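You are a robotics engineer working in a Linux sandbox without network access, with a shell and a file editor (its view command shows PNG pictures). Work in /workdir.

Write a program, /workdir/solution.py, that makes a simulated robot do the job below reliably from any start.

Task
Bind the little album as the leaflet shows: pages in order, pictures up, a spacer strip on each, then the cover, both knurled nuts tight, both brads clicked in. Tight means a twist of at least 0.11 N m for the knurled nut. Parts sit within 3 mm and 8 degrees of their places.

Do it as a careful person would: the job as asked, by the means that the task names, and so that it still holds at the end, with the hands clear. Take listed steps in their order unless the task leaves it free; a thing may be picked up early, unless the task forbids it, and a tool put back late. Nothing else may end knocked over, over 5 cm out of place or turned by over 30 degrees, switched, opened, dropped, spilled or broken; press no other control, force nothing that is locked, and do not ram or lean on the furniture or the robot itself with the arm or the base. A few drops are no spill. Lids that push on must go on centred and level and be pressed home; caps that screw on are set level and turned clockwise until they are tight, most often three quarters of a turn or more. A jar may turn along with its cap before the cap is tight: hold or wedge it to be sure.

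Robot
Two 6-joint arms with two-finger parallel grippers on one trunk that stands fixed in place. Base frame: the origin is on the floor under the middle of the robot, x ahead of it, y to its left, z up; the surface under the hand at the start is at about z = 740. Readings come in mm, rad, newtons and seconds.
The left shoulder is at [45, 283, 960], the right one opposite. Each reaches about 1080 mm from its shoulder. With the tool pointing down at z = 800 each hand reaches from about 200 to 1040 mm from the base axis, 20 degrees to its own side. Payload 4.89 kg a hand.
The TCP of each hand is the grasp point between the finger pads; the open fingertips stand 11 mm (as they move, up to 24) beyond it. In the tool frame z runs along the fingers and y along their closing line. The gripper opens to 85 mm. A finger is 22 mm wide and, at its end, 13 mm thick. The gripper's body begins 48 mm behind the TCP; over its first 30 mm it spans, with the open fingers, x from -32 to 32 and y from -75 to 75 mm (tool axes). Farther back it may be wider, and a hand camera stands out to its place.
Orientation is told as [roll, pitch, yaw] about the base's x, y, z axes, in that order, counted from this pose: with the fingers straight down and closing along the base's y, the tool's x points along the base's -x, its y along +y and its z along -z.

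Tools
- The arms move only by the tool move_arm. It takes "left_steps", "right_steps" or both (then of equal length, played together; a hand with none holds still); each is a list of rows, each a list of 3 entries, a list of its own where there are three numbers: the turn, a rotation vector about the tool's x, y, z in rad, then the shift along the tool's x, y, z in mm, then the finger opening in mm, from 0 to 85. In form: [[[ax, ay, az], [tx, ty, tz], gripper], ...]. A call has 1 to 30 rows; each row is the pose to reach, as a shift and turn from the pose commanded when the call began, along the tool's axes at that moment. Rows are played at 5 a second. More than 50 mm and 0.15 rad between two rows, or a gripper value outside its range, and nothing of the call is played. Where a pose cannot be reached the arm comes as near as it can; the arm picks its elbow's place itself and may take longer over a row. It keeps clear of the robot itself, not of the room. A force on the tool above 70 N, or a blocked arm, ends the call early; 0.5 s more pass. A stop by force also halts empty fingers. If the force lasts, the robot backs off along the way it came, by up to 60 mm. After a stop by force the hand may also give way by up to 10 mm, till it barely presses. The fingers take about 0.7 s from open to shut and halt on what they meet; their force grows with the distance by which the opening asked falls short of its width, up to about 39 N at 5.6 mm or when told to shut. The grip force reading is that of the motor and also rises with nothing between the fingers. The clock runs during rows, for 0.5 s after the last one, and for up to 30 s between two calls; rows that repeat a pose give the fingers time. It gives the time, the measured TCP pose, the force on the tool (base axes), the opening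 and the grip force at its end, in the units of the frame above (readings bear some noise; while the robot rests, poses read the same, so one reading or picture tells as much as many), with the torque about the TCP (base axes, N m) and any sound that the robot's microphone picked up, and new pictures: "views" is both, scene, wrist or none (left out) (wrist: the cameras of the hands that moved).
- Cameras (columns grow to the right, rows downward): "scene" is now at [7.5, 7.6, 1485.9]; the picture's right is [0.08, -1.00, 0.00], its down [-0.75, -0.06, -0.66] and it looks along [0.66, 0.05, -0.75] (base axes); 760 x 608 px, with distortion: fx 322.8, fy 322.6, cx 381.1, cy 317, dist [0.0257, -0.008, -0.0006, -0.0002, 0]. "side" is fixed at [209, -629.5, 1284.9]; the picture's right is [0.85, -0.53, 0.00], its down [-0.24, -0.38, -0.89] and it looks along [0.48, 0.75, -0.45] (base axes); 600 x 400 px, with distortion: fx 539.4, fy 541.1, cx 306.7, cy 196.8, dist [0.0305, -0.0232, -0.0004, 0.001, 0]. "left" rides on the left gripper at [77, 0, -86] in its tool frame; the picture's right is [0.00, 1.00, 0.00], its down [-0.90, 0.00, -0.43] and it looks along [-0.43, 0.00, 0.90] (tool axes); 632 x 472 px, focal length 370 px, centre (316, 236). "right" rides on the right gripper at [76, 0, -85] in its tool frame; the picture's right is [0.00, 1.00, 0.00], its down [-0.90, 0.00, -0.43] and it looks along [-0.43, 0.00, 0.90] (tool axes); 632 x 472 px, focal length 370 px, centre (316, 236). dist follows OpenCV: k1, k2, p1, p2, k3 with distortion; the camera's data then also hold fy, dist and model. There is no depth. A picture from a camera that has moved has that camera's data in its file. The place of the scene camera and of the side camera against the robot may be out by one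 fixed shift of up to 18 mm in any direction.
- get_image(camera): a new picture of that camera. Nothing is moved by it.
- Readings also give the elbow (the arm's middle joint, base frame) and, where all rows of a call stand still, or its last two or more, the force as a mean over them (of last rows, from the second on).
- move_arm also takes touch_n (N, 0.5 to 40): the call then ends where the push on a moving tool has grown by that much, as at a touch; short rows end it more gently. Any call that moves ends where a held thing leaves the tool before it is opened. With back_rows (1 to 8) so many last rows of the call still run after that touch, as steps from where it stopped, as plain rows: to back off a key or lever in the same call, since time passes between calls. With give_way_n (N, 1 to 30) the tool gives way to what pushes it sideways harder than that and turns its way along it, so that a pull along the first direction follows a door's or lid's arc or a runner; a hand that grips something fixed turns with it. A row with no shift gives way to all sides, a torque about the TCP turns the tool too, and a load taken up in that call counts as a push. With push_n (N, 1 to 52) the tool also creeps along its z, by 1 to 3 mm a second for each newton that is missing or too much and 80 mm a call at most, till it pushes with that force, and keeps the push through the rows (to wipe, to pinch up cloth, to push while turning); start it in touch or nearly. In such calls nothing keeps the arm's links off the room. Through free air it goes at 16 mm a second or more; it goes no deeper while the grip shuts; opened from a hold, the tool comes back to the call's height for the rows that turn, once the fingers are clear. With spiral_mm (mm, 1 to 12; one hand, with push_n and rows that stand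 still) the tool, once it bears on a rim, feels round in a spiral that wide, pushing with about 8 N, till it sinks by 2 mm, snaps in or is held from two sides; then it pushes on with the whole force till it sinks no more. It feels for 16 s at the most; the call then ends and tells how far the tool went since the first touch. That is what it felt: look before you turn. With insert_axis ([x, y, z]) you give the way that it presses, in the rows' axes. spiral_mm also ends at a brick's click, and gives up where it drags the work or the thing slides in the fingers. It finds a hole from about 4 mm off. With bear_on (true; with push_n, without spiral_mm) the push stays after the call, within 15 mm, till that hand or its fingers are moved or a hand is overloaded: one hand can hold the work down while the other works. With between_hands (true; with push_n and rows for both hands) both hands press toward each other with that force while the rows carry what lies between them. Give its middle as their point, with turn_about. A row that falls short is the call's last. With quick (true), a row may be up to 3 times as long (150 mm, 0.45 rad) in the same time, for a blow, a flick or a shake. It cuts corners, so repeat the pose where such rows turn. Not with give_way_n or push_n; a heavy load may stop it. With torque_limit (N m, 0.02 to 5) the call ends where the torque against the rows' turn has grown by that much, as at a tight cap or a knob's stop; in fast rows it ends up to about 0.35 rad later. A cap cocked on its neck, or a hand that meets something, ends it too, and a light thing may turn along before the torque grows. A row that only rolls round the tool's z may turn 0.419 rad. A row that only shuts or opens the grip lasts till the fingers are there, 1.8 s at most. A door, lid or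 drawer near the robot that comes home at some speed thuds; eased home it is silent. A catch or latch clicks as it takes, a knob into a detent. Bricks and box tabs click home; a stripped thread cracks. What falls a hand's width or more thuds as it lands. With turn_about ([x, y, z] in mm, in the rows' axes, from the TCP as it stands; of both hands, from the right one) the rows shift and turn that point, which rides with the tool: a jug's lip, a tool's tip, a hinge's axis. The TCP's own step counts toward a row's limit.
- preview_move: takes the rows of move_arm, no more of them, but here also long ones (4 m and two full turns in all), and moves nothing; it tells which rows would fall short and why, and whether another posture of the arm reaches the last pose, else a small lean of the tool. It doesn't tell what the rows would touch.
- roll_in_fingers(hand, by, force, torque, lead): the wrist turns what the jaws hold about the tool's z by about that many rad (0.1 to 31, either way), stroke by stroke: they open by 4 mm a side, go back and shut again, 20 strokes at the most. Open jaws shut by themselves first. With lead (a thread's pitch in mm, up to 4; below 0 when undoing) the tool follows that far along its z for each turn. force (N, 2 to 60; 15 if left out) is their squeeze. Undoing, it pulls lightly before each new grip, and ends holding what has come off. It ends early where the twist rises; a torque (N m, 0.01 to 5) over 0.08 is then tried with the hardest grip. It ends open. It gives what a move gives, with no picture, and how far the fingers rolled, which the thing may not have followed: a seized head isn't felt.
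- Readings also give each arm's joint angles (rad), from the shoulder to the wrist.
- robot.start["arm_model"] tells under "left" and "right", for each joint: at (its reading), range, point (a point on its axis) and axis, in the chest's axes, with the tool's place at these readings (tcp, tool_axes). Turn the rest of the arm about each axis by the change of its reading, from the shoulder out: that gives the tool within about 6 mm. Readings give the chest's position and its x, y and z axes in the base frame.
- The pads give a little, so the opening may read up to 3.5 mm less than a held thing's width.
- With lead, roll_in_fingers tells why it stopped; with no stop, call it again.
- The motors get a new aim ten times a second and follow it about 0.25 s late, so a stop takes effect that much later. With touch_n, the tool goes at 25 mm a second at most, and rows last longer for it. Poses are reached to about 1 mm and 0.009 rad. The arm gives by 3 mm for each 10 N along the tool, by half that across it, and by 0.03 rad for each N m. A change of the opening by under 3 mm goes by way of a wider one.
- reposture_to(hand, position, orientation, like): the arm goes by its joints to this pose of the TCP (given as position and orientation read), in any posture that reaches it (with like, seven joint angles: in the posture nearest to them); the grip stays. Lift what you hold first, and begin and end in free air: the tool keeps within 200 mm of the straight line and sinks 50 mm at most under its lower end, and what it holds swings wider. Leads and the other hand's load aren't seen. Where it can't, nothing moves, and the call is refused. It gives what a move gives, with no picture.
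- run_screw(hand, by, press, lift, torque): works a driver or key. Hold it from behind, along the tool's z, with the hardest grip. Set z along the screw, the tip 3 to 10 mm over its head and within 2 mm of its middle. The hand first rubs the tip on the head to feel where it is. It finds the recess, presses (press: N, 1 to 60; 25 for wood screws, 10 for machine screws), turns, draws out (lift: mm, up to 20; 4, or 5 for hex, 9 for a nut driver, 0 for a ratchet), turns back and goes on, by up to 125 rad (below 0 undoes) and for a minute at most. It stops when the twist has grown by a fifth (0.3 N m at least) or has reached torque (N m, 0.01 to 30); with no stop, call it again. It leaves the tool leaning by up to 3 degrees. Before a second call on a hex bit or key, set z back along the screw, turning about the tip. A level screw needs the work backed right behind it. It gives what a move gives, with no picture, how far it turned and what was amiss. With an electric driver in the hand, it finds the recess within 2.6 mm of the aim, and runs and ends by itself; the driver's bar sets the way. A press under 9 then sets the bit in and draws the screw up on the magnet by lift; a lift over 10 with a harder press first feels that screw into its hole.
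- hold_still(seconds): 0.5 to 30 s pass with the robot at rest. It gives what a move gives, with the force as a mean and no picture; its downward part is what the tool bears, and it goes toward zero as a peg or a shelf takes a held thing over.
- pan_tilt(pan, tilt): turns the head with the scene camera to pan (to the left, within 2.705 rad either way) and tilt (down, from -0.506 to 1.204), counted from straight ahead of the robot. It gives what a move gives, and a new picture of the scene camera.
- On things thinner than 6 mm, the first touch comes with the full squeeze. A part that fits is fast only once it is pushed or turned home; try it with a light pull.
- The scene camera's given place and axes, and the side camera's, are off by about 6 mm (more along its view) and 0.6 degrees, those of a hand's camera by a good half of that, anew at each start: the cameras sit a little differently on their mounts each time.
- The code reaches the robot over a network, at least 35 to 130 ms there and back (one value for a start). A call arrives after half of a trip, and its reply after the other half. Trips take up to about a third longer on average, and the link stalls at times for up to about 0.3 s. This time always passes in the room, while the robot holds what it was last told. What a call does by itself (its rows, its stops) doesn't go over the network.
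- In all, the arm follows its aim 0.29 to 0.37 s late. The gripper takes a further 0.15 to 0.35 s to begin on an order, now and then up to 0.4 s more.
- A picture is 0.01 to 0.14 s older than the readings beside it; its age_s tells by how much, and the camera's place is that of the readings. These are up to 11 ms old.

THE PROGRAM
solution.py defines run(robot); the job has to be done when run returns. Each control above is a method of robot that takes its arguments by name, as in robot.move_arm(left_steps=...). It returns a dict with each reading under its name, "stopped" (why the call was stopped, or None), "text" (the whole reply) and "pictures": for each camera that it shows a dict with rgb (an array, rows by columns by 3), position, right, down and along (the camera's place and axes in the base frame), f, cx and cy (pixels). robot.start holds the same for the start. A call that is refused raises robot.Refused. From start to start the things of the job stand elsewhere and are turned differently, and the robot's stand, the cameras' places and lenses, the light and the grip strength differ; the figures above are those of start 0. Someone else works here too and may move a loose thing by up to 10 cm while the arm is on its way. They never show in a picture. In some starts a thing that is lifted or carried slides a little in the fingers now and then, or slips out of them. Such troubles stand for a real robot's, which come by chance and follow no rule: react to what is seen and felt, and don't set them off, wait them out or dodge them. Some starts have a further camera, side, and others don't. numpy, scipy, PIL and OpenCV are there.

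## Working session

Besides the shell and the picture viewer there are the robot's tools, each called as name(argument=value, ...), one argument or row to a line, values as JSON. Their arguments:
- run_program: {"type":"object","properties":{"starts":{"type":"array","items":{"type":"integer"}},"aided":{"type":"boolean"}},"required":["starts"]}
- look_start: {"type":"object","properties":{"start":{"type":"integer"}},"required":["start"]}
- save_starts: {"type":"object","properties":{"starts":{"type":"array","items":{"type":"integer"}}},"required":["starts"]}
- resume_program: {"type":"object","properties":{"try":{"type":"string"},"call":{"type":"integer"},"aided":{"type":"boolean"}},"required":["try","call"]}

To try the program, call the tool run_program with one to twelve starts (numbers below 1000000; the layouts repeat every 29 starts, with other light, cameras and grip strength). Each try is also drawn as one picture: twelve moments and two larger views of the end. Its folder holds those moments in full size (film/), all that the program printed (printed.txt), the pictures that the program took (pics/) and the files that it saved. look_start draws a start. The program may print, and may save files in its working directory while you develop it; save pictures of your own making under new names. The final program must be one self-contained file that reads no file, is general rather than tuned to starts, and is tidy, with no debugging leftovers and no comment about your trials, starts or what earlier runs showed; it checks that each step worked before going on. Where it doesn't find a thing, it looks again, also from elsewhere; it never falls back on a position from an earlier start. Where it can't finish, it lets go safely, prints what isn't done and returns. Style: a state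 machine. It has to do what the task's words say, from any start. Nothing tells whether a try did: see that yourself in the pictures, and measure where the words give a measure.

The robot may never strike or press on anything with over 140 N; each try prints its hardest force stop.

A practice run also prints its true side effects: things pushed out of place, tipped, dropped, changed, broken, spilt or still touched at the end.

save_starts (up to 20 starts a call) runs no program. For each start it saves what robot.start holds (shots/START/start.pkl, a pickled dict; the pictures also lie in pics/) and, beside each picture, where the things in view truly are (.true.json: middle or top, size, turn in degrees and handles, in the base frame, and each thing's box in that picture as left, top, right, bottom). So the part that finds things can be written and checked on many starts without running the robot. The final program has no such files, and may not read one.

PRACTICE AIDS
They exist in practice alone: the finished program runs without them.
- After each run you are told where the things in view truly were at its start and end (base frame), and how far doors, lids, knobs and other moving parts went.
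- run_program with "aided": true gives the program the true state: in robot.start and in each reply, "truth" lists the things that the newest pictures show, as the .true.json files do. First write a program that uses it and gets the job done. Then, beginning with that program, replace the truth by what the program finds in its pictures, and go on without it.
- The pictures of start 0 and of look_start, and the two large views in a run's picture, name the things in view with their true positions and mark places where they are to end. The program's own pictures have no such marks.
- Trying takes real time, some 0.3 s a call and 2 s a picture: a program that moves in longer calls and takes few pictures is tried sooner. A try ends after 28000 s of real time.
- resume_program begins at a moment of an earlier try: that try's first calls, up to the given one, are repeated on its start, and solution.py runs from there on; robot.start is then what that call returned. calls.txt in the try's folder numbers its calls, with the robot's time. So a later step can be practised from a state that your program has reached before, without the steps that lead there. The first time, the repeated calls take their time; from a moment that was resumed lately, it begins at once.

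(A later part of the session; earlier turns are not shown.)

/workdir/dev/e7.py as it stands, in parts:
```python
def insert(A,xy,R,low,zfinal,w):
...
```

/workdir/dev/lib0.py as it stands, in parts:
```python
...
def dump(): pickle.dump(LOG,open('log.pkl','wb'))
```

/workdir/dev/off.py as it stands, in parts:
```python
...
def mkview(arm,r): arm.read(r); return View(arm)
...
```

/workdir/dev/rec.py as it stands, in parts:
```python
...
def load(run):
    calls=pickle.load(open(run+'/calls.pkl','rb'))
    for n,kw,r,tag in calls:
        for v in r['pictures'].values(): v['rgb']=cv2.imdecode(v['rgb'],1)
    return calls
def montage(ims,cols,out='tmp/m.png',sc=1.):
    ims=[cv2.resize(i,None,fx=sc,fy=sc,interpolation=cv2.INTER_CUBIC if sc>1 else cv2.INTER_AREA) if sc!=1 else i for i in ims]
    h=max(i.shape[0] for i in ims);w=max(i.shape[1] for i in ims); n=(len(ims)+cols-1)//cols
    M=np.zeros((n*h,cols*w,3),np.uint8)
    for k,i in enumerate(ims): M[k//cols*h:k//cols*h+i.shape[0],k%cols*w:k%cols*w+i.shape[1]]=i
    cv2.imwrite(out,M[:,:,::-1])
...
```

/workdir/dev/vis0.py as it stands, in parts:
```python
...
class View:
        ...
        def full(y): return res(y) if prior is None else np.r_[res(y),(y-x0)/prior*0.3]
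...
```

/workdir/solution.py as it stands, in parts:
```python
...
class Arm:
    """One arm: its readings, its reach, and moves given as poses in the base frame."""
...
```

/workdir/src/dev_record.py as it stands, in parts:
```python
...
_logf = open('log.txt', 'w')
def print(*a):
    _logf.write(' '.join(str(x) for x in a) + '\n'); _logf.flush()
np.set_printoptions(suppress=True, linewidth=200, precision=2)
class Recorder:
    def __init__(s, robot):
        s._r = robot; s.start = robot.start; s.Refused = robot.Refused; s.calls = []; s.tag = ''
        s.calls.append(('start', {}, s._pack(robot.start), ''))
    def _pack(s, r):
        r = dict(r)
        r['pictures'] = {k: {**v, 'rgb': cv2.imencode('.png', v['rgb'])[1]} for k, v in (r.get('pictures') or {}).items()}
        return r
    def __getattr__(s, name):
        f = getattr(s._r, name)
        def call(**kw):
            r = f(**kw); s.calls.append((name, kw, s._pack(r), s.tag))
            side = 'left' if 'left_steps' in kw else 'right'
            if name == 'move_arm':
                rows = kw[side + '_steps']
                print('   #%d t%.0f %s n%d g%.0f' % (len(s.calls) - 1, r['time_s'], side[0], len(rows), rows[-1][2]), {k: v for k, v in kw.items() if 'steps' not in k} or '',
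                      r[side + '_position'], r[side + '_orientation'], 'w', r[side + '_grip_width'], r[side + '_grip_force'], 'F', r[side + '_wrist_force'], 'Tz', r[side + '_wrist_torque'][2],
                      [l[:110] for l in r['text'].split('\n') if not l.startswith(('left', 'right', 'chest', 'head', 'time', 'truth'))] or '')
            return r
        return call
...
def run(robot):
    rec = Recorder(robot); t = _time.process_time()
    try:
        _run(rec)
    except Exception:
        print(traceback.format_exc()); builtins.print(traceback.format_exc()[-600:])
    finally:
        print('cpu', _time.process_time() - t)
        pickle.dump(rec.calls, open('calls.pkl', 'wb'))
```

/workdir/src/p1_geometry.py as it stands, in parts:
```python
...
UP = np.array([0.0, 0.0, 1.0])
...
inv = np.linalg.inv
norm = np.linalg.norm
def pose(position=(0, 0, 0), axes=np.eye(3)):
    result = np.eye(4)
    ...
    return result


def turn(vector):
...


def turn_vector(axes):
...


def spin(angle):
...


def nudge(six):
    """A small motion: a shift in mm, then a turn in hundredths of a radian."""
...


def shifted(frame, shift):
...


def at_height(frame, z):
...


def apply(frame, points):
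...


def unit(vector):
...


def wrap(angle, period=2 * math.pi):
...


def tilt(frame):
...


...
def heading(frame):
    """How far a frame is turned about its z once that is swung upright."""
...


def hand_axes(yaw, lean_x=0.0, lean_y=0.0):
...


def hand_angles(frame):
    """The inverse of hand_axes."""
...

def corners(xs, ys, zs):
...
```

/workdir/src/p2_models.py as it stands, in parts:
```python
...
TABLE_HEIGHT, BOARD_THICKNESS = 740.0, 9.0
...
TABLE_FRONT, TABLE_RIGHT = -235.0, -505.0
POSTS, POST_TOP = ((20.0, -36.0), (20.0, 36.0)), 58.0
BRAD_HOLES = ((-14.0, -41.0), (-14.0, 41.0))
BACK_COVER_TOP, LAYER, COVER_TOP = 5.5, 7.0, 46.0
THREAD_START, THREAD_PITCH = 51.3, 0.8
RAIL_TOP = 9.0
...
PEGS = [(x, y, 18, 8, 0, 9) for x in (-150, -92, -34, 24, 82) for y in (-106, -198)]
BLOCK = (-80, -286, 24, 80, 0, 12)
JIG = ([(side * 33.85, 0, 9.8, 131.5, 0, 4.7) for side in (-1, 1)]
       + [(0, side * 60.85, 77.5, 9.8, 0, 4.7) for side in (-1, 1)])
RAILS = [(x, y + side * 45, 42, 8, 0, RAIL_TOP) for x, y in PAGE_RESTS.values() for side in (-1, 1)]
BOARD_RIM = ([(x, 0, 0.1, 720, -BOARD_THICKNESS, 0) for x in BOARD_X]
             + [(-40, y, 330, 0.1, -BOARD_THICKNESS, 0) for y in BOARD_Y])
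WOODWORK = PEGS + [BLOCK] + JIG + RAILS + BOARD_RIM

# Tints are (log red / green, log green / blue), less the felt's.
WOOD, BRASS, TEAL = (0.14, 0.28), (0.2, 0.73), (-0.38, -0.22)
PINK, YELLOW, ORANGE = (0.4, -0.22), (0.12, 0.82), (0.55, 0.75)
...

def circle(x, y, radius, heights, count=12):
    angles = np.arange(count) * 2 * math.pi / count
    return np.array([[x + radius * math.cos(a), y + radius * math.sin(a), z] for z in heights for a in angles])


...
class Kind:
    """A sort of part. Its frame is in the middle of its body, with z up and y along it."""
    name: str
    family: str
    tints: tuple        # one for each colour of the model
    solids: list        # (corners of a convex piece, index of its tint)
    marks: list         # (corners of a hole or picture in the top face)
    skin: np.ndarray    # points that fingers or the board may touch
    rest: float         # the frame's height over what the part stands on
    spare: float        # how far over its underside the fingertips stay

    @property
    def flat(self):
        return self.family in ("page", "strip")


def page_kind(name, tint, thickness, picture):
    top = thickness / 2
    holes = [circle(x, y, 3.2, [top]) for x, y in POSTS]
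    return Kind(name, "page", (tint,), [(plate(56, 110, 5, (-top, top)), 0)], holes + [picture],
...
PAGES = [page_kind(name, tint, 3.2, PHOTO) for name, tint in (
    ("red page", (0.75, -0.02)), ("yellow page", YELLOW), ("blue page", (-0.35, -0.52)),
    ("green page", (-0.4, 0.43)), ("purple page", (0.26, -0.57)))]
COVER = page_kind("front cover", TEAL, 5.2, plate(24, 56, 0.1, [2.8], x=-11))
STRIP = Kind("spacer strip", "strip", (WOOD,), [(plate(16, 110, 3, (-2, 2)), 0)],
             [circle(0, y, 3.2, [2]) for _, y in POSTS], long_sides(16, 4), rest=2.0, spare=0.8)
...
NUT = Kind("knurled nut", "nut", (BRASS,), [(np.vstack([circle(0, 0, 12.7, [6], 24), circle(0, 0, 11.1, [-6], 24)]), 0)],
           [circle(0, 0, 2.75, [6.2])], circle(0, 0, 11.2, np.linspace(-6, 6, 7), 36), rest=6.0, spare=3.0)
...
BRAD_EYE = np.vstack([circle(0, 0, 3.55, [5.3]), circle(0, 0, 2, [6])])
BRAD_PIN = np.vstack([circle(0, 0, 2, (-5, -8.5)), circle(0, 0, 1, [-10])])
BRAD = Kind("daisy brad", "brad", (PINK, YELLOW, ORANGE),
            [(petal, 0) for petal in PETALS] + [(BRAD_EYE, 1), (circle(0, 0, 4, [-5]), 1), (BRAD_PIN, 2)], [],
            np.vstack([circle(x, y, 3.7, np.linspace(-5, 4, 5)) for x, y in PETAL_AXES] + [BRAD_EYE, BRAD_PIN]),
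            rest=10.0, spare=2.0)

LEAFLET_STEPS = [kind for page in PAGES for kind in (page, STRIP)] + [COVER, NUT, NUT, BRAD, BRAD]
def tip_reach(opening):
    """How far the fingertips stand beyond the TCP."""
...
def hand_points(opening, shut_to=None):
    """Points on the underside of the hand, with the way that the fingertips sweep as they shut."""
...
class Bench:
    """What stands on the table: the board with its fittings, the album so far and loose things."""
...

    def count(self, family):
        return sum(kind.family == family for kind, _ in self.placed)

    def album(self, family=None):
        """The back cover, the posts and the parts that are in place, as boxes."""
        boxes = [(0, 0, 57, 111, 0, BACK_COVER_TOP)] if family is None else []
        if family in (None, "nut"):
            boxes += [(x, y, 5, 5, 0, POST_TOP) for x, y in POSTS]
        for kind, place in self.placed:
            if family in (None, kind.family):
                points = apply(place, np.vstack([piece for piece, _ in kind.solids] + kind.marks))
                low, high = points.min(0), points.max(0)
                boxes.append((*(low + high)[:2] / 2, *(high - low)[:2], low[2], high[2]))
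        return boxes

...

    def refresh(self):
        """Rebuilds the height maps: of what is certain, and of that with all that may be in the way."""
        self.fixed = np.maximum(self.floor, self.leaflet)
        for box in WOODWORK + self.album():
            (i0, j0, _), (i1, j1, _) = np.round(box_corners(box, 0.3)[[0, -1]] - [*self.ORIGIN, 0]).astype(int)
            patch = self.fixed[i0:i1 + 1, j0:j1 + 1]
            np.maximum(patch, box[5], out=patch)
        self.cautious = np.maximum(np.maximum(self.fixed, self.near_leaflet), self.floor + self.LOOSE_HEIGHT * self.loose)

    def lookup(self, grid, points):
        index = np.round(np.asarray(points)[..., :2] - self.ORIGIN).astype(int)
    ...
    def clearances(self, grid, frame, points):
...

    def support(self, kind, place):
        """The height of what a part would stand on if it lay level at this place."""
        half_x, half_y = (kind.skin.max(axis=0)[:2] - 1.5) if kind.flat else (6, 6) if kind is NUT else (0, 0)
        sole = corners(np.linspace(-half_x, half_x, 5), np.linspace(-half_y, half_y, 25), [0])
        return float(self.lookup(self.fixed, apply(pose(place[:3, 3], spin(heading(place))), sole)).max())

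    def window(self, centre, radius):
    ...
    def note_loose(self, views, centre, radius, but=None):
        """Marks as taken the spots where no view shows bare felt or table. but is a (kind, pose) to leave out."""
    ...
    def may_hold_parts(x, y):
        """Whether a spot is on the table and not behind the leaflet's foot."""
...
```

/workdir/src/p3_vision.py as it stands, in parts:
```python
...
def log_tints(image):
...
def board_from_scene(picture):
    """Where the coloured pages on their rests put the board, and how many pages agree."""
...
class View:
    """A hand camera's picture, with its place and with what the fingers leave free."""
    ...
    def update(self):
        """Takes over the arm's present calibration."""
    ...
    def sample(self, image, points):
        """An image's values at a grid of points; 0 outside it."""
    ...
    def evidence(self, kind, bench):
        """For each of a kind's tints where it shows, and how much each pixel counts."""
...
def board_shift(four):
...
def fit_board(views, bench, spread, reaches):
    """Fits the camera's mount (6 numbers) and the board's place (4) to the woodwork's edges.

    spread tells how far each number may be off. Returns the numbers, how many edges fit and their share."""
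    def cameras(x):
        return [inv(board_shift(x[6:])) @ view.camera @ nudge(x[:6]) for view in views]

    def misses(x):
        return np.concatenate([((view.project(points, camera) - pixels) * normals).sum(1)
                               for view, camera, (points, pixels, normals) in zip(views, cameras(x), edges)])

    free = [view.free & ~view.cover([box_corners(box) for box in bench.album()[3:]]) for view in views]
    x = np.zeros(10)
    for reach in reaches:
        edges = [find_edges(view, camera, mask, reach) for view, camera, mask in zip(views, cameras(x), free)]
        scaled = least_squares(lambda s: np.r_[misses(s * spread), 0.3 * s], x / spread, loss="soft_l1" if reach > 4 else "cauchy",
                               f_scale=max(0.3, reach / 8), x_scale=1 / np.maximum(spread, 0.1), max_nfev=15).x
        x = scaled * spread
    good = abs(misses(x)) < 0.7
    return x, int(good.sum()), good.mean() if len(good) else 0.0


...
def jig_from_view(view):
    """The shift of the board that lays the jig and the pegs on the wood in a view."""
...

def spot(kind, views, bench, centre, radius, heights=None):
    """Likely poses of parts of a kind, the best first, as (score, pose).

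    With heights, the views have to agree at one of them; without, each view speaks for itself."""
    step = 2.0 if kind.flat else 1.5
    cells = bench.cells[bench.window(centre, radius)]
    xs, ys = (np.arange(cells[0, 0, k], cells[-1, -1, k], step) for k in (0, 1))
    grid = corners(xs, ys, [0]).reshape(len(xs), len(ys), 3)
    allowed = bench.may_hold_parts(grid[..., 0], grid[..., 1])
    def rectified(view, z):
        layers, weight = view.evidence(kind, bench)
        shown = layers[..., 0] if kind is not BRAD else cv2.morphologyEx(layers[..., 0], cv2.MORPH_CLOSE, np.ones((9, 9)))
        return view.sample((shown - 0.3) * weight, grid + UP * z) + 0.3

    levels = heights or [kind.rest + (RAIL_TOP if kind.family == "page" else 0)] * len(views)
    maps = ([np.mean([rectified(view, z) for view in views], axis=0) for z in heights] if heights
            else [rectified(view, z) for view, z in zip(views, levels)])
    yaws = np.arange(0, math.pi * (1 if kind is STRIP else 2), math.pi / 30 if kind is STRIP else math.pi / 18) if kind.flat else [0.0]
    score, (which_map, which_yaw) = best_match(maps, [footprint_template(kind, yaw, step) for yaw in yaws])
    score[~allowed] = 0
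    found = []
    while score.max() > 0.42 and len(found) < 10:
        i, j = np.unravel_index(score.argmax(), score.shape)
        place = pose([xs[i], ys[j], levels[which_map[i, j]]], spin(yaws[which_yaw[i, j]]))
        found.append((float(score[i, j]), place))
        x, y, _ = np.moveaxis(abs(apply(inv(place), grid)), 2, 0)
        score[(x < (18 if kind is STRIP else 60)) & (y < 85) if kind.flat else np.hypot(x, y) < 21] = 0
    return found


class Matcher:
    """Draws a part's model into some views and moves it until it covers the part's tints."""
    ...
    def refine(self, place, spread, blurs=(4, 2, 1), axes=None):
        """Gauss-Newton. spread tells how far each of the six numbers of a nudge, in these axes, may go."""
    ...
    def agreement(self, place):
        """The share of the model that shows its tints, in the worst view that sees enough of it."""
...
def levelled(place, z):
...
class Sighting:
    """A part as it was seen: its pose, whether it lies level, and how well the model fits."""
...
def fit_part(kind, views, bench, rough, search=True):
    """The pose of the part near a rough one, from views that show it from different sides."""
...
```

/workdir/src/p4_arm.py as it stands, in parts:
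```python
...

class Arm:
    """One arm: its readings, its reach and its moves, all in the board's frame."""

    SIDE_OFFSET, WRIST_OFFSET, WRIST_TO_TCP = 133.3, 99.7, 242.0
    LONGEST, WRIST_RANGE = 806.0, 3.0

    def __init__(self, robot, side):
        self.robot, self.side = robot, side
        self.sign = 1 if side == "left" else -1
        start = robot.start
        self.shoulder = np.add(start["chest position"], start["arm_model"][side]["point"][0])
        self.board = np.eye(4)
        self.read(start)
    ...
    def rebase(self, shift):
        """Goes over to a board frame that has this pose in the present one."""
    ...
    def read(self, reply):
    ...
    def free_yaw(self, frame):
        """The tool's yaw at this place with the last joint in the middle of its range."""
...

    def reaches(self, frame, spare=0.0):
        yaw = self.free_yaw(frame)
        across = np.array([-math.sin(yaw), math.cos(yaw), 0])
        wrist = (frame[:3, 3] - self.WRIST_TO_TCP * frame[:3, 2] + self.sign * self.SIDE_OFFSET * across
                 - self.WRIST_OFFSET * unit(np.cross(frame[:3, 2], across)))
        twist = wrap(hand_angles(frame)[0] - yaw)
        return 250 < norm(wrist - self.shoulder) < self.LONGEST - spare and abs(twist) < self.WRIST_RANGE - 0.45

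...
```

```bash
cd /workdir && cat dev/e8.py dev/e10.py; sed -n 1,200p runs/011_start23/printed.txt | cut -c1-260 | head -70
```

```text
def stroke(A,ang,step,grip,lim,**kw):
    n=int(round(ang/step))
    return A.raw('move_arm',right_steps=[[[0,0,step*i],[0,0,0.8*step*i/6.283],grip] for i in range(1,n+1)],torque_limit=lim,**kw)
def spin(A,ang):
    n=int(math.ceil(abs(ang)/0.418))
    return A.raw('move_arm',right_steps=[[[0,0,ang*i/n],[0,0,0],A.grip] for i in range(1,n+1)])
def run(robot):
    A=Arm(robot,'right')
    B=np.array([683.,5,749])
    try:
        for N,sy in ((np.array([792.,-125,749]),-36),(np.array([652.,-261,749]),36)):
            Y=rpy(); print('NUT')
            A.go(N+[0,0,110],Y,grip=36)
            A.exact(N+[0,0,tip(23)+3],Y,tol=0.6,n=2)
            A.go(grip=14); d=A.p-N; low=d[2]
            A.go([*A.cp[:2],860])
            P=B+[20,sy,58+3+low]+[d[0],0,0]
            A.go([*P[:2],860]); spin(A,-3.0); Y=rpy(0,0,3.0)
            A.exact(P,Y,tol=0.6,n=2)
            A.go(P+[0,0,-16],step=1.5,touch_n=3); print('bottom',A.p[2]-low); z=A.p[2]; z0=z
            total=0; done=False
            for k in range(10):
                q0=A.r['right_joint angles'][-1]
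                if sy<0:
                    r=stroke(A,6.0,0.4,14,0.06) if k<5 else None
                    if r is None:
                        for j in range(6):
                            r=stroke(A,1.0,0.1,14,0.05)
                            if r['stopped']: break
                else:
                    r=stroke(A,6.0,0.4,A.grip,0.06)
                print('q',q0,A.r['right_joint angles'][-1]); ang=abs(A.r['right_joint angles'][-1]-q0); total+=ang
                print('total turns',total/6.283,[ (t['name'],t['centre']) for t in r.get('truth',[]) if 'nut' in t['name']])
                if r['stopped']:
                    A.still(4); A.pic('stop')
                    if sy<0:
                        for j in range(12):
                            stroke(A,0.03,0.01,14,1.0); A.still(4)
                            if abs(A.T[2])>0.3: break
                    A.go(grip=31); break
                A.go(grip=31); A.pic('open'); spin(A,-ang+0.3); z=z0-total/6.283*0.8
                A.exact([*P[:2],z],Y,tol=0.6,n=1)
                A.go(grip=14 if sy<0 else 19)
            A.go([*A.cp[:2],860]); spin(A,-A.r['right_joint angles'][-1]*0); A.pic('after')
            print(A.r['right_joint angles'])
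            A.go(R=rpy(0,0,torpy(A.R)[2]/2)); A.go(R=rpy())
    finally: dump()
def run(robot):
    L,R=Arm(robot,'left'),Arm(robot,'right'); B=np.array([733,5,749.])
    L.move(pose([480,480,980],hand_axes(0)))
    def at(x,y,z,yaw=0): return pose(B+[x,y,z+23.9],hand_axes(yaw))
    def truth(): 
        R.move(views='wrist'); print([(t['name'][:6],(np.array(t['centre'])-B).tolist(),t['yaw'],t['tilt']) for t in R.reply['truth'] if 'strip' in t['name'] or 'board' in t['name']])
    R.move(at(-180,-330,60),opening=0); R.move(at(-180,-330,8)); R.move(at(-180,-330,-4),touch_n=3,step=3); print('BOARD',R.tcp[2,3]-B[2]-23.9)
    R.move(at(-180,-330,45),at(-80,-286,45)); R.move(at(-80,-286,0),touch_n=3,step=3); print('BLOCK',R.tcp[2,3]-B[2]-23.9)
    R.move(at(-80,-286,45),at(-170,-385,45))
    for yaw in (0,math.pi/2):
        for d in ((2,5,8) if yaw==0 else (5,)):
            R.move(at(-170,-380,-d,yaw)); R.settle(at(-170,-380,-d,yaw))
            R.move(at(-170,-360,-d,yaw),touch_n=2,step=1); print('SIDE',yaw,d,R.tcp[:3,3]-B-[0,-360,23.9])
            R.move(at(-170,-380,-d,yaw))
    # drag the strips that lie along the board's edges
    R.move(at(-170,-380,50,math.pi/2),at(73,-379,50,0)); truth()
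    R.move(at(73,-379,3,0)); R.move(at(73,-379,-10,0),touch_n=3,step=2); print('ON',R.tcp[2,3]-B[2]-23.9)
    R.move(shifted(R.aim,[0,-20,0]),step=2,push_n=4)
    R.move(at(73,-395,50,0)); truth()
    R.move(at(139,-300,50,math.pi/2)); R.move(at(139,-300,3,math.pi/2)); R.move(at(139,-300,-10,math.pi/2),touch_n=3,step=2); print('ON',R.tcp[2,3]-B[2]-23.9)
    R.move(shifted(R.aim,[20,0,0]),step=2,push_n=4)
    R.move(at(150,-300,50,math.pi/2)); truth()
```

```bash
cd /workdir && cat > tmp/t8.py <<'EOF'
exec(open('/workdir/dev/off.py').read())
cal=pickle.load(open('tmp/cal2.pkl','rb')); ims=[]
for run in ['runs/013_start1','runs/013_start18','runs/014_start38','runs/014_start56']:
    C=load(run); rob=types.SimpleNamespace(start=C[0][2]); bench=Bench(); V=[]
    for side in('right','left'):
        A=Arm(rob,side); A.eye,A.board,A.felt=cal[run,side]
        V+=[mkview(A,r) for n,kw,r,tag in C if tag in('survey',) and side in r['pictures']]
    t=time.time(); bench.note_loose(V,np.zeros(3),700); print(time.time()-t)
    g=np.clip((bench.fixed+9)*8,0,255).astype(np.uint8); im=np.dstack([np.where(bench.loose,255,g),g,g]).astype(np.uint8)
    ims.append(np.ascontiguousarray(im[60:560,120:1060][::-1,::-1]))
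montage(ims,2,sc=0.8)
EOF
python tmp/t8.py
```

```text
0.8548843860626221
0.4882032871246338
0.4410872459411621
0.4713480472564697
```

View /workdir/tmp/m.png

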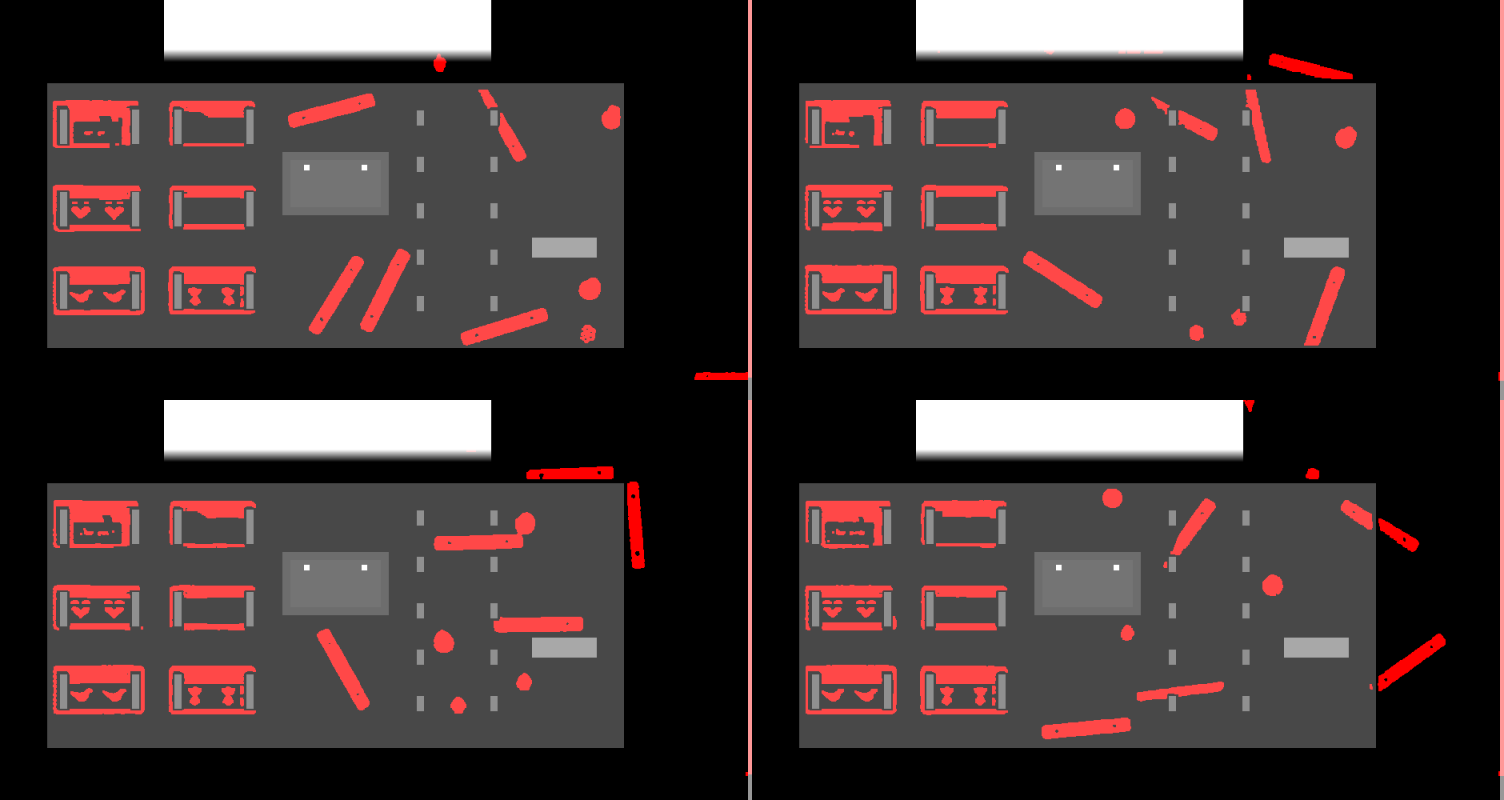

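```bash
cd /workdir && python - <<'EOF'
s=open('src/p2_models.py').read()
s=s.replace('''def circle(x, y''','''def box_sides(box):
    x, y, size_x, size_y, bottom, top = box
    return ([(x + side * size_x / 2, y, 0.1, size_y, bottom, top) for side in (-1, 1)]
            + [(x, y + side * size_y / 2, size_x, 0.1, bottom, top) for side in (-1, 1)])


def circle(x, y''',1)
s=s.replace('''        return self.family in ("page", "strip")
''','''        return self.family in ("page", "strip")

    @property
    def points(self):
        return np.vstack([self.skin] + [piece for piece, _ in self.solids])
''')
s=s.replace("+ [BRAD_EYE, BRAD_PIN]),\n            rest","+ [BRAD_EYE]),\n            rest")
s=s.replace("skin: np.ndarray    # points that fingers or the board may touch","skin: np.ndarray    # points that the fingers may touch")
a=s.index("    def album(self"); b=s.index("    def refresh(self")
s=s[:a]+'''    def boxes(self, only=None):
        """The parts that are in place, or only those of one kind, as boxes."""
        boxes = []
        for kind, place in self.placed:
            if only in (None, kind):
                points = apply(place, np.vstack([kind.skin] + kind.marks))
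                low, high = points.min(0), points.max(0)
                boxes.append((*(low + high)[:2] / 2, *(high - low + 2 * (not kind.flat))[:2], low[2], high[2]))
        return boxes

    def fixtures(self):
        return WOODWORK + [BACK_COVER] + POST_BOXES + self.boxes()

    def lookalikes(self, kind):
        """Fixed things that have the colour of this kind of part."""
        if kind is STRIP:
            return WOODWORK + [side for box in self.boxes(STRIP) for side in box_sides(box)[1:]]
        if kind is NUT:
            return POST_BOXES + self.boxes(NUT) + [side for box in self.boxes(YELLOW_PAGE) for side in box_sides(box)]
        return self.boxes(kind)

    def seats(self, kind):
        """The poses in which the next part of this kind sits in the album."""
        layer = BACK_COVER_TOP + LAYER * len(self.boxes(STRIP))
        if kind is STRIP:
            return [pose([POSTS[0][0], 0, layer + LAYER - kind.rest], spin(yaw)) for yaw in (0, math.pi)]
        if kind.flat:
            return [pose([0, 0, layer + kind.rest])]
        spots, height = (POSTS, COVER_TOP + 6) if kind is NUT else (BRAD_HOLES, COVER_TOP + 5)
        return [pose([*spot, height], spin(k * math.pi / 3)) for spot in spots for k in range(6)
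                if all(norm(place[:2, 3] - spot) > 5 for _, place in self.placed)]

'''+s[b:]
s=s.replace('''    def count(self, family):
        return sum(kind.family == family for kind, _ in self.placed)

''','')
s=s.replace("WOODWORK + self.album()","self.fixtures()")
s=s.replace("WOODWORK = PEGS + [BLOCK] + JIG + RAILS + BOARD_RIM\n","WOODWORK = PEGS + [BLOCK] + JIG + RAILS + BOARD_RIM\nBACK_COVER = (0, 0, 57, 111, 0, BACK_COVER_TOP)\nPOST_BOXES = [(x, y, 5, 5, 0, POST_TOP) for x, y in POSTS]\n")
s=s.replace("COVER = page_kind(\"front","YELLOW_PAGE = PAGES[1]\nCOVER = page_kind(\"front")
s=s.replace('''        """Rebuilds the height maps: of what is certain, and of that with all that may be in the way."""''','''        """Rebuilds the height maps: of what is certain, of all that may be in the way, and of that with room around it."""''')
s=s.replace('''self.floor + self.LOOSE_HEIGHT * self.loose)
''','''self.floor + self.LOOSE_HEIGHT * self.loose)
        self.roomy = cv2.dilate(np.maximum(self.cautious, self.LOOSE_HEIGHT).astype(np.float32), np.ones((41, 41)))
''')
open('src/p2_models.py','w').write(s)

s=open('src/p3_vision.py').read()
s=s.replace("for box in bench.album()[3:]]","for box in bench.boxes()]")
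a=s.index("def spot("); b=s.index("    yaws = np.arange(0, math.pi * (1")
s=s[:a]+'''def spot(kind, views, bench, centre, radius, heights):
    """Likely poses of parts of a kind at one of these heights, the best first, as (score, pose)."""
    step = 2.0 if kind.flat else 1.5
    cells = bench.cells[bench.window(centre, radius)]
    xs, ys = (np.arange(cells[0, 0, k], cells[-1, -1, k], step) for k in (0, 1))
    grid = corners(xs, ys, [0]).reshape(len(xs), len(ys), 3)
    allowed = bench.may_hold_parts(grid[..., 0], grid[..., 1])

    def mosaic(z):
        total, weights = np.full(grid.shape[:2], 0.3e-4), np.full(grid.shape[:2], 1e-4)
        for view in views:
            layers, weight = view.evidence(kind, bench)
            shown = layers[..., 0] if kind is not BRAD else cv2.morphologyEx(layers[..., 0], cv2.MORPH_CLOSE, np.ones((9, 9)))
            nearness = (300 / norm(grid - view.camera[:3, 3], axis=2)) ** 8
            total += nearness * view.sample(shown * weight, grid + UP * z)
            weights += nearness * view.sample(weight, grid + UP * z)
        return np.float32(total / weights)

    maps = [mosaic(z) for z in heights]
'''+s[b:]
s=s.replace("levels[which_map[i, j]]","heights[which_map[i, j]]")
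open('src/p3_vision.py','w').write(s)

s=open('src/p4_arm.py').read()
a=s.index("    def reaches(self")
s=s[:a]+'''    def twist(self, frame):
        """How far the last joint is from the middle of its range."""
        return wrap(hand_angles(frame)[0] - self.free_yaw(frame))

    def reaches(self, frame):
        yaw = self.free_yaw(frame)
        across = np.array([-math.sin(yaw), math.cos(yaw), 0])
        wrist = (frame[:3, 3] - self.WRIST_TO_TCP * frame[:3, 2] + self.sign * self.SIDE_OFFSET * across
                 - self.WRIST_OFFSET * unit(np.cross(frame[:3, 2], across)))
        return 250 < norm(wrist - self.shoulder) < self.LONGEST and abs(self.twist(frame)) < self.TWIST_RANGE - 0.3

    def path(self, start, end, step):
        """Poses from start to end; the yaw goes the way that keeps the last joint in range."""
        first, last = (np.r_[frame[:3, 3], self.free_yaw(frame) + self.twist(frame), hand_angles(frame)[1:]]
                       for frame in (start, end))
        change = last - first
        turns = max((abs(change[3]) + 0.5 * norm(change[4:])) / 0.14, norm(change[3:]) / 0.135)
        count = math.ceil(max(norm(change[:3]) / step, turns, 1))
        between = [first + change * k / count for k in range(1, count + 1)]
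        return [pose(numbers[:3], hand_axes(*numbers[3:])) for numbers in between]

    def play(self, frames, views=None, **options):
        """Moves through these poses, one for each row. Returns why it stopped, if it did."""
        if len(frames) > 30:
            return self.play(frames[:25], **options) or self.play(frames[25:], views, **options)
        rows, vector = [], np.zeros(3)
        for frame in frames:
            step = inv(self.aim) @ frame
            short = turn_vector(step)
            vector = min((short, short - 2 * math.pi * unit(short)), key=lambda choice: norm(choice - vector))
            rows.append([vector.round(5).tolist(), step[:3, 3].round(3).tolist(), float(self.opening)])
        self.read(self.robot.move_arm(**{self.side + "_steps": rows}, **options, **({"views": views} if views else {})))
        stopped = self.reply["stopped"] or ""
        if "lies on the row" in stopped:
            way = unit(frames[-1][:3, 3] - self.aim[:3, 3])
            self.aim = shifted(self.aim, way * np.dot(self.tcp[:3, 3] - self.aim[:3, 3], way))
        elif stopped or "push_n" in options:
            self.aim = self.tcp.copy()
        else:
            self.aim = frames[-1]
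        if norm(self.force) < 3:
            lag = np.clip(self.aim[:3, 3] - self.tcp[:3, 3], -0.7, 0.7)
            slack = np.clip(turn_vector(self.aim[:3, :3] @ self.tcp[:3, :3].T), -0.004, 0.004)
            self.aim = pose(self.tcp[:3, 3] + lag, turn(slack) @ self.tcp[:3, :3])
        return stopped

    def move(self, frame, step=40.0, rest=0, **options):
        return self.play(self.path(self.aim, frame, step) + [frame] * rest, **options)

    def rise(self, distance, step=15.0, **options):
        return self.move(shifted(self.aim, UP * distance), step, **options)

    def lower(self, z, touch):
        """Goes straight down to a height, or until the tool touches something."""
        return self.move(at_height(self.aim, z), step=3.0, touch_n=touch)

    def press(self, force, **options):
        """Pushes straight down, whichever way the tool leans."""
        down = self.aim[:3, :3].T @ -UP
        leaning = {"insert_axis": down.round(4).tolist()} if down[2] < 0.999 else {}
        return self.play([self.aim] * 5, push_n=force, **leaning, **options)

    def roll(self, angle, step=0.4, lead=0.0, **options):
        """Turns the tool about its own z, clockwise seen from above, following a thread of that lead."""
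        angles = np.linspace(0, angle, math.ceil(abs(angle) / step) + 1)[1:]
        return self.play([self.aim @ pose([0, 0, lead * a / (2 * math.pi)], spin(a)) for a in angles], **options)

    def grip(self, opening):
        self.opening = opening
        return self.play([self.aim])

    def holds(self):
        return self.width > self.opening + 1.0

    def settle(self, frame, within=0.55, tries=2):
        """Takes out what is left between the measured pose and the wanted one."""
        for _ in range(tries):
            miss = frame[:3, 3] - self.tcp[:3, 3]
            slack = turn_vector(frame[:3, :3] @ self.tcp[:3, :3].T)
            if norm(miss[:2]) < within and abs(miss[2]) < within + 0.2 and norm(slack) < 0.008:
                break
            self.move(pose(self.aim[:3, 3] + 0.8 * miss, turn(0.5 * slack) @ self.aim[:3, :3]), rest=1)

    def travel(self, target, bench, load=NOTHING, **options):
        """Moves to the target over whatever is in the way. load is the points of a held part, in the tool's frame."""
        points = np.vstack([hand_points(self.opening), load])
        frames = [self.aim] + self.path(self.aim, target, 40.0)
        floors = np.array([bench.safe_height(frame, points) for frame in frames])
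        floors[1:-1] = np.maximum(floors[1:-1], np.maximum(floors[:-2], floors[2:]))
        rows = np.arange(len(frames))
        heights = (floors - 25 * abs(rows - rows[:, None])).max(axis=1)
        frames = [at_height(frame, max(z, frame[2, 3])) for frame, z in zip(frames, heights)]
        if frames[0][2, 3] > self.aim[2, 3] + 1:
            stopped = self.rise(frames[0][2, 3] - self.aim[2, 3])
            if stopped:
                return stopped
        if frames[-1][2, 3] > target[2, 3] + 0.1:
            frames += frames[-1:] + self.path(frames[-1], target, 15.0)
        return self.play(frames[1:] + [target], **options)

    def park(self, bench):
        spot = pose([-200, self.sign * 440, 220], hand_axes(0))
        if norm(self.tcp[:3, 3] - spot[:3, 3]) > 20:
            self.travel(spot, bench)

    def viewpoint(self, target, distance, yaw, aside=0.0, lean=(0.0, 0.0)):
        """A pose in reach from which the camera sees the target ahead of the fingers, as nearly as it can."""
        outward = unit((target - self.shoulder)[:2])
        in_tool = self.eye[:3, 3] + distance * np.array([-0.22, 0, 0.975]) + [0, aside, 0]
        for extra in np.arange(0, 1.6, 0.05):
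            more, back = min(extra, 0.8), 400 * max(extra - 0.8, 0)
            axes = hand_axes(yaw, lean[0] + more * outward[1], lean[1] - more * outward[0])
            frame = pose(target - axes @ in_tool - back * np.r_[outward, 0], axes)
            if self.reaches(shifted(frame, 15 * UP)):
                return frame
        raise Stuck("a spot that has to be looked at is out of reach")

    def look(self, bench, *viewpoint, **options):
        self.opening = 28.0
        frame = self.viewpoint(*viewpoint, **options)
        frame = at_height(frame, max(frame[2, 3], bench.safe_height(frame, hand_points(self.opening))))
        self.travel(frame, bench, views="wrist")
        return View(self)


'''
s=s.replace("LONGEST, WRIST_RANGE = 806.0, 3.0","LONGEST, TWIST_RANGE = 806.0, 2.85")
s=s.replace('''class Arm:''','''NOTHING = np.zeros((0, 3))


class Stuck(Exception):
    """The job cannot go on."""


class Arm:''')
open('src/p4_arm.py','w').write(s)
s=open('src/p2_models.py').read()
s=s.replace('''    def support(self''','''    def safe_height(self, frame, points):
        """The lowest height at which a frame can travel here with these points."""
        return frame[2, 3] + 8 - self.clearances(self.roomy, frame, points).min()

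    def support(self''')
open('src/p2_models.py','w').write(s)
EOF
cat > src/p5_plans.py <<'EOF'
# ---------------------------------------------------------------------------
# Planning how to take a part and where to put it
# ---------------------------------------------------------------------------

STEEPEST_LEAN = 0.8
LEAN_AT_ALBUM = {"page": 0.22, "strip": 0.22, "nut": 0.02, "brad": 0.45}


@dataclass
class Grasp:
    """The tool's pose on a part, the part's width between the pads and the opening to come down with."""
    arm: Arm
    frame: np.ndarray
    width: float
    opening: float
    cost: float


@dataclass
class Plan:
    """A grasp and the pose to bring the part to: its seat, or a clear spot to take it from again."""
    grasp: Grasp
    goal: np.ndarray
    to_seat: bool


def lean_of(frame):
    return math.pi - tilt(frame)


def closing_axes(kind, place):
    """Directions along which the fingers may shut on a part, each with a cost."""
    if kind.flat:
        across = unit(np.cross(place[:3, 1], UP)) if kind is STRIP else place[:3, 0]
        return [(across, 0.0), (-across, 0.0)]
    count = 12 if kind is BRAD else 24
    axes = [(place[:3, :3] @ spin(k * 2 * math.pi / count)[0], 2.0 * (kind is BRAD and k % 2)) for k in range(count)]
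    if tilt(place) > 0.2:
        axes += [(side * unit(np.cross(place[:3, 2], UP)), 3.0 * (kind is BRAD)) for side in (-1, 1)]
    return [(axis, cost + 4 * abs(axis[2])) for axis, cost in axes if abs(axis[2]) < 0.38]


def approaches(kind, place):
    """The tool's axes for each way of coming down on a part, with a cost."""
    for across, cost in closing_axes(kind, place):
        down = unit(across * across[2] - UP)
        upright = np.c_[np.cross(across, down), across, down]
        if kind.flat:
            along = place[:3, 1] @ upright
            square = math.atan(-along[2] / along[0])
            leans = square + np.array([0, -0.1, 0.1, -0.2, 0.2, -0.3, 0.3])
        else:
            normal = -place[:3, 2] @ upright
            square = math.atan2(normal[0], normal[2])
            leans = np.r_[square + np.array([0, -0.2, 0.2, -0.4, 0.4]), [-0.75, -0.4, 0, 0.4, 0.75] if abs(square) > 0.2 else []]
        for lean in leans:
            axes = upright @ turn([0, lean, 0])
            if lean_of(axes) < STEEPEST_LEAN:
                yield axes, cost + (12 if kind.flat else 5) * min(abs(lean - square), 0.6) + 0.5 * abs(lean)


def grasp_at(kind, place, frame, gap, bench, grid):
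    """Centres the tool on the part and sinks it as far as there is room.

    Returns its pose, the part's width and how far the pads reach over their contacts, or None."""
    skin = apply(inv(frame) @ place, kind.skin)
    skin = skin[abs(skin[:, 0]) < 10.5]
    if len(skin) < 6:
        return None
    low, high = skin[:, 1].min(), skin[:, 1].max()
    width, deepest = high - low, skin[:, 2].max() - kind.spare
    if not kind.flat and width < 17:
        return None
    frame = frame @ pose([0, (low + high) / 2, deepest - tip_reach(width - 2)])
    points = hand_points(width + 2 * gap, width)
    back = max(0.0, 0.8 - bench.clearances(grid, frame, points).min()) / -frame[2, 2]
    frame = frame @ pose([0, 0, -back])
    overlap = deepest - back - max(skin[abs(skin[:, 1] - side) < 0.5, 2].min() for side in (low, high))
    if overlap < (1.6 if kind.flat else 4.0) or bench.clearances(grid, frame, points).min() < 0.7:
        return None
    return frame, width, overlap


def grasps(kind, place, arms, bench, grid, failed=()):
    """The ways to take a part that leave the hand clear of a height map, the best first."""
    found = []
    offsets = [0, -7, 7, -14, 14, -21, 21, -30, 30, -40, 40] if kind.flat else [0, -5, 5]
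    for (axes, cost), offset in itertools.product(approaches(kind, place), offsets):
        start = pose(place[:3, 3] + offset * axes[:, 0], axes)
        for gap in (6.0, 3.0):
            fit = grasp_at(kind, place, start, gap, bench, grid)
            if fit:
                frame, width, overlap = fit
                wider = np.vstack([hand_points(width + 2 * gap + 5) + [dx, 0, 0] for dx in (-3, 3)])
                total = (cost + abs(offset) * (0.1 if kind.flat else 0.6) + 0.5 * (6 - gap)
                         + max(0.0, (3 if kind.flat else 7) - overlap)
                         + 3 * (bench.clearances(grid, frame, wider).min() < -1)
                         + 4 * sum(norm(frame[:3, 3] - old[:3, 3]) < 9 and abs(frame[:3, 1] @ old[:3, 1]) > 0.9 for old in failed))
                found += [Grasp(arm, frame, width, width + 2 * gap, total + effort(arm, arm.aim, frame))
                          for arm in arms if arm.reaches(shifted(frame, 45 * UP))]
                break
    return sorted(found, key=lambda grasp: grasp.cost)


def effort(arm, start, end):
    return norm(end[:3, 3] - start[:3, 3]) / 300 + 0.3 * abs(arm.twist(end) - arm.twist(start))


def release_lift(bench, grid, frame, width):
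    """How far above a pose the hand has to stop so that it can open."""
    return max(0.0, 0.5 - bench.clearances(grid, frame, hand_points(width + 8, width + 2)).min())


def plan_to_seat(kind, sighting, options, bench, grid):
    """Straight to the album, which needs a part whose lie in the fingers can be trusted."""
    if not (sighting.level or kind is BRAD):
        return None
    pairs = []
    for grasp in options[:300]:
        held = inv(grasp.frame) @ sighting.place
        if abs(held[0, 3]) < {"nut": 1, "brad": 6}.get(kind.family, 24):
            for seat in bench.seats(kind):
                frame = seat @ inv(held)
                if lean_of(frame) < LEAN_AT_ALBUM[kind.family]:
                    pairs.append((grasp.cost + effort(grasp.arm, grasp.frame, frame), grasp, seat, frame))
    for _, grasp, seat, frame in sorted(pairs, key=lambda pair: pair[0]):
        hover = shifted(frame, UP * (POST_TOP + 8 + kind.rest - seat[2, 3]))
        if grasp.arm.reaches(hover) and release_lift(bench, grid, frame, grasp.width) < (8 if kind.flat else 0.1):
            return Plan(grasp, seat, True)
    return None


def righted(kind, held, yaw):
    """The tool's axes that bring a held part as near to level as leaning about the closing line can."""
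    if kind.flat:
        lean = math.atan(held[2, 1] / held[0, 1])
    else:
        lean = math.atan2(held[0, 2], -held[2, 2])
    return hand_axes(yaw) @ turn([0, np.clip(lean, -0.75, 0.75), 0])


def clear_spots(kind, near, arms, bench):
    """Spots on the felt, in reach of an arm that can work at the album, the handiest first, and the room around them."""
    room = cv2.distanceTransform(np.uint8((bench.cautious == 0) & (bench.floor == 0)), cv2.DIST_L2, 5)

    def reaches_down(arm, point):
        frame = pose([*point[:2], 90], hand_axes(0))
        return arm.reaches(pose(frame[:3, 3], hand_axes(arm.free_yaw(frame))))

    seat = bench.seats(kind)[0][:3, 3]
    placers = [arm for arm in arms if reaches_down(arm, seat)] or [min(arms, key=lambda arm: norm(arm.shoulder - seat))]
    spots = corners(np.arange(-170, 91, 10), np.arange(-330, 331, 10), [0])
    space = bench.lookup(room, spots)
    costs = norm(spots - near[:3, 3], axis=1) + 0.5 * norm(spots, axis=1) - 5 * np.minimum(space, 50)
    enough = kind.skin[:, 0].max() + 22
    return [spots[k] for k in np.argsort(costs) if space[k] > enough
            and any(reaches_down(arm, spots[k] + [15, 0, 0]) for arm in placers)], room


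def aside_goal(kind, arm, held, width, spots, room, bench):
    """The pose in which to let go of a held part at one of these spots, or None."""
    for spot, change in itertools.product(spots, np.array([0, 1, -1, 2, -2, 3, -3]) * math.pi / 6):
        axes = righted(kind, held, hand_angles(arm.aim)[0] + change)
        goal = pose(spot, axes @ held[:3, :3])
        points = apply(goal, kind.points)
        if bench.lookup(room, points).min() > 7:
            goal = shifted(goal, -UP * points[:, 2].min())
            frame = goal @ inv(held)
            lift = release_lift(bench, bench.cautious, frame, width)
            if arm.reaches(shifted(frame, 40 * UP)) and lift < 8:
                return shifted(goal, UP * lift)
    return None


def plan_aside(kind, sighting, options, arms, bench):
    """To a clear spot, where the part comes to lie level and in reach."""
    def cost(grasp):
        held = inv(grasp.frame) @ sighting.place
        return grasp.cost + (0 if kind.flat else 12 * max(0.0, tilt(righted(kind, held, 0) @ held[:3, :3]) - 0.3))

    spots, room = clear_spots(kind, sighting.place, arms, bench)
    for grasp in sorted(options, key=cost)[:12]:
        goal = aside_goal(kind, grasp.arm, inv(grasp.frame) @ sighting.place, grasp.width, spots[:150], room, bench)
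        if goal is not None:
            return Plan(grasp, goal, False)
    return None


def plan_drag(place, arms, bench):
    """For a strip that lies too close to something: the arm, and where its shut fingers press on it and slide it to."""
    level = pose(place[:3, 3], spin(heading(place)))
    ways = [(length + 40 * abs(angle), pose(length * spin(way)[0], spin(angle)))
            for length in (5, 10, 15, 20, 30, 40) for way in np.arange(8) * math.pi / 4 for angle in (0, -0.1, 0.1)]
    fingertips = hand_points(0)

    def slides(frame, points, motion, room):
        steps = [level @ pose(share * motion[:3, 3], spin(share * heading(motion))) @ inv(level) for share in (0, 0.3, 0.6, 1)]
        return all(bench.clearances(bench.cautious, step @ frame, points).min() > room for step in steps)

    for _, motion in sorted(ways, key=lambda way: way[0]):
        end = level @ motion
        if end[0, 3] < TABLE_FRONT + 7 or not slides(place, STRIP.skin * [0.75, 0.97, 0], motion, -1):
            continue
        upright = hand_axes(heading(end) + math.pi / 2)
        if not any(grasp_at(STRIP, end, pose(end[:3, 3] + offset * end[:3, 1], upright), 4.5, bench, bench.cautious)
                   for offset in (0, -20, 20, -40, 40)):
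            continue
        for aside, yaw, arm in itertools.product((0, -4, 4, -8, 8), (-math.pi / 2, math.pi / 2), arms):
            frame = level @ pose([aside, 0, STRIP.rest + tip_reach(0)], hand_axes(yaw))
            wider = np.vstack([fingertips + [0, dy, 0] for dy in (-1.5, 1.5)])
            if arm.reaches(shifted(frame, 45 * UP)) and slides(frame, wider, motion, 1):
                return arm, frame, end @ inv(level) @ frame
    return None


EOF
cat > src/p6_job.py <<'EOF'
# ---------------------------------------------------------------------------
# The job, as a state machine
# ---------------------------------------------------------------------------

class State(enum.Enum):
    LOCATE_BOARD = enum.auto()
    CALIBRATE = enum.auto()
    NEXT_STEP = enum.auto()
    SURVEY = enum.auto()
    FIND = enum.auto()
    PLAN = enum.auto()
    DRAG = enum.auto()
    PICK = enum.auto()
    CARRY = enum.auto()
    SET_ASIDE = enum.auto()
    STACK = enum.auto()
    THREAD = enum.auto()
    TIGHTEN = enum.auto()
    CLICK = enum.auto()
    CHECK = enum.auto()
    FINISH = enum.auto()
    GIVE_UP = enum.auto()
    END = enum.auto()


class Job:
    """Each state is a method of the same name that does its work and returns the next state."""

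    HEAD_POSES = [(0.1, 0.85), (0.5, 0.85), (-0.4, 0.85), (0.1, 0.6), (0.1, 1.1)]
    STATIONS = {"right": [(-130, -60), (-130, -310), (70, -310), (70, -60)], "left": [(-130, 230), (70, 230)]}
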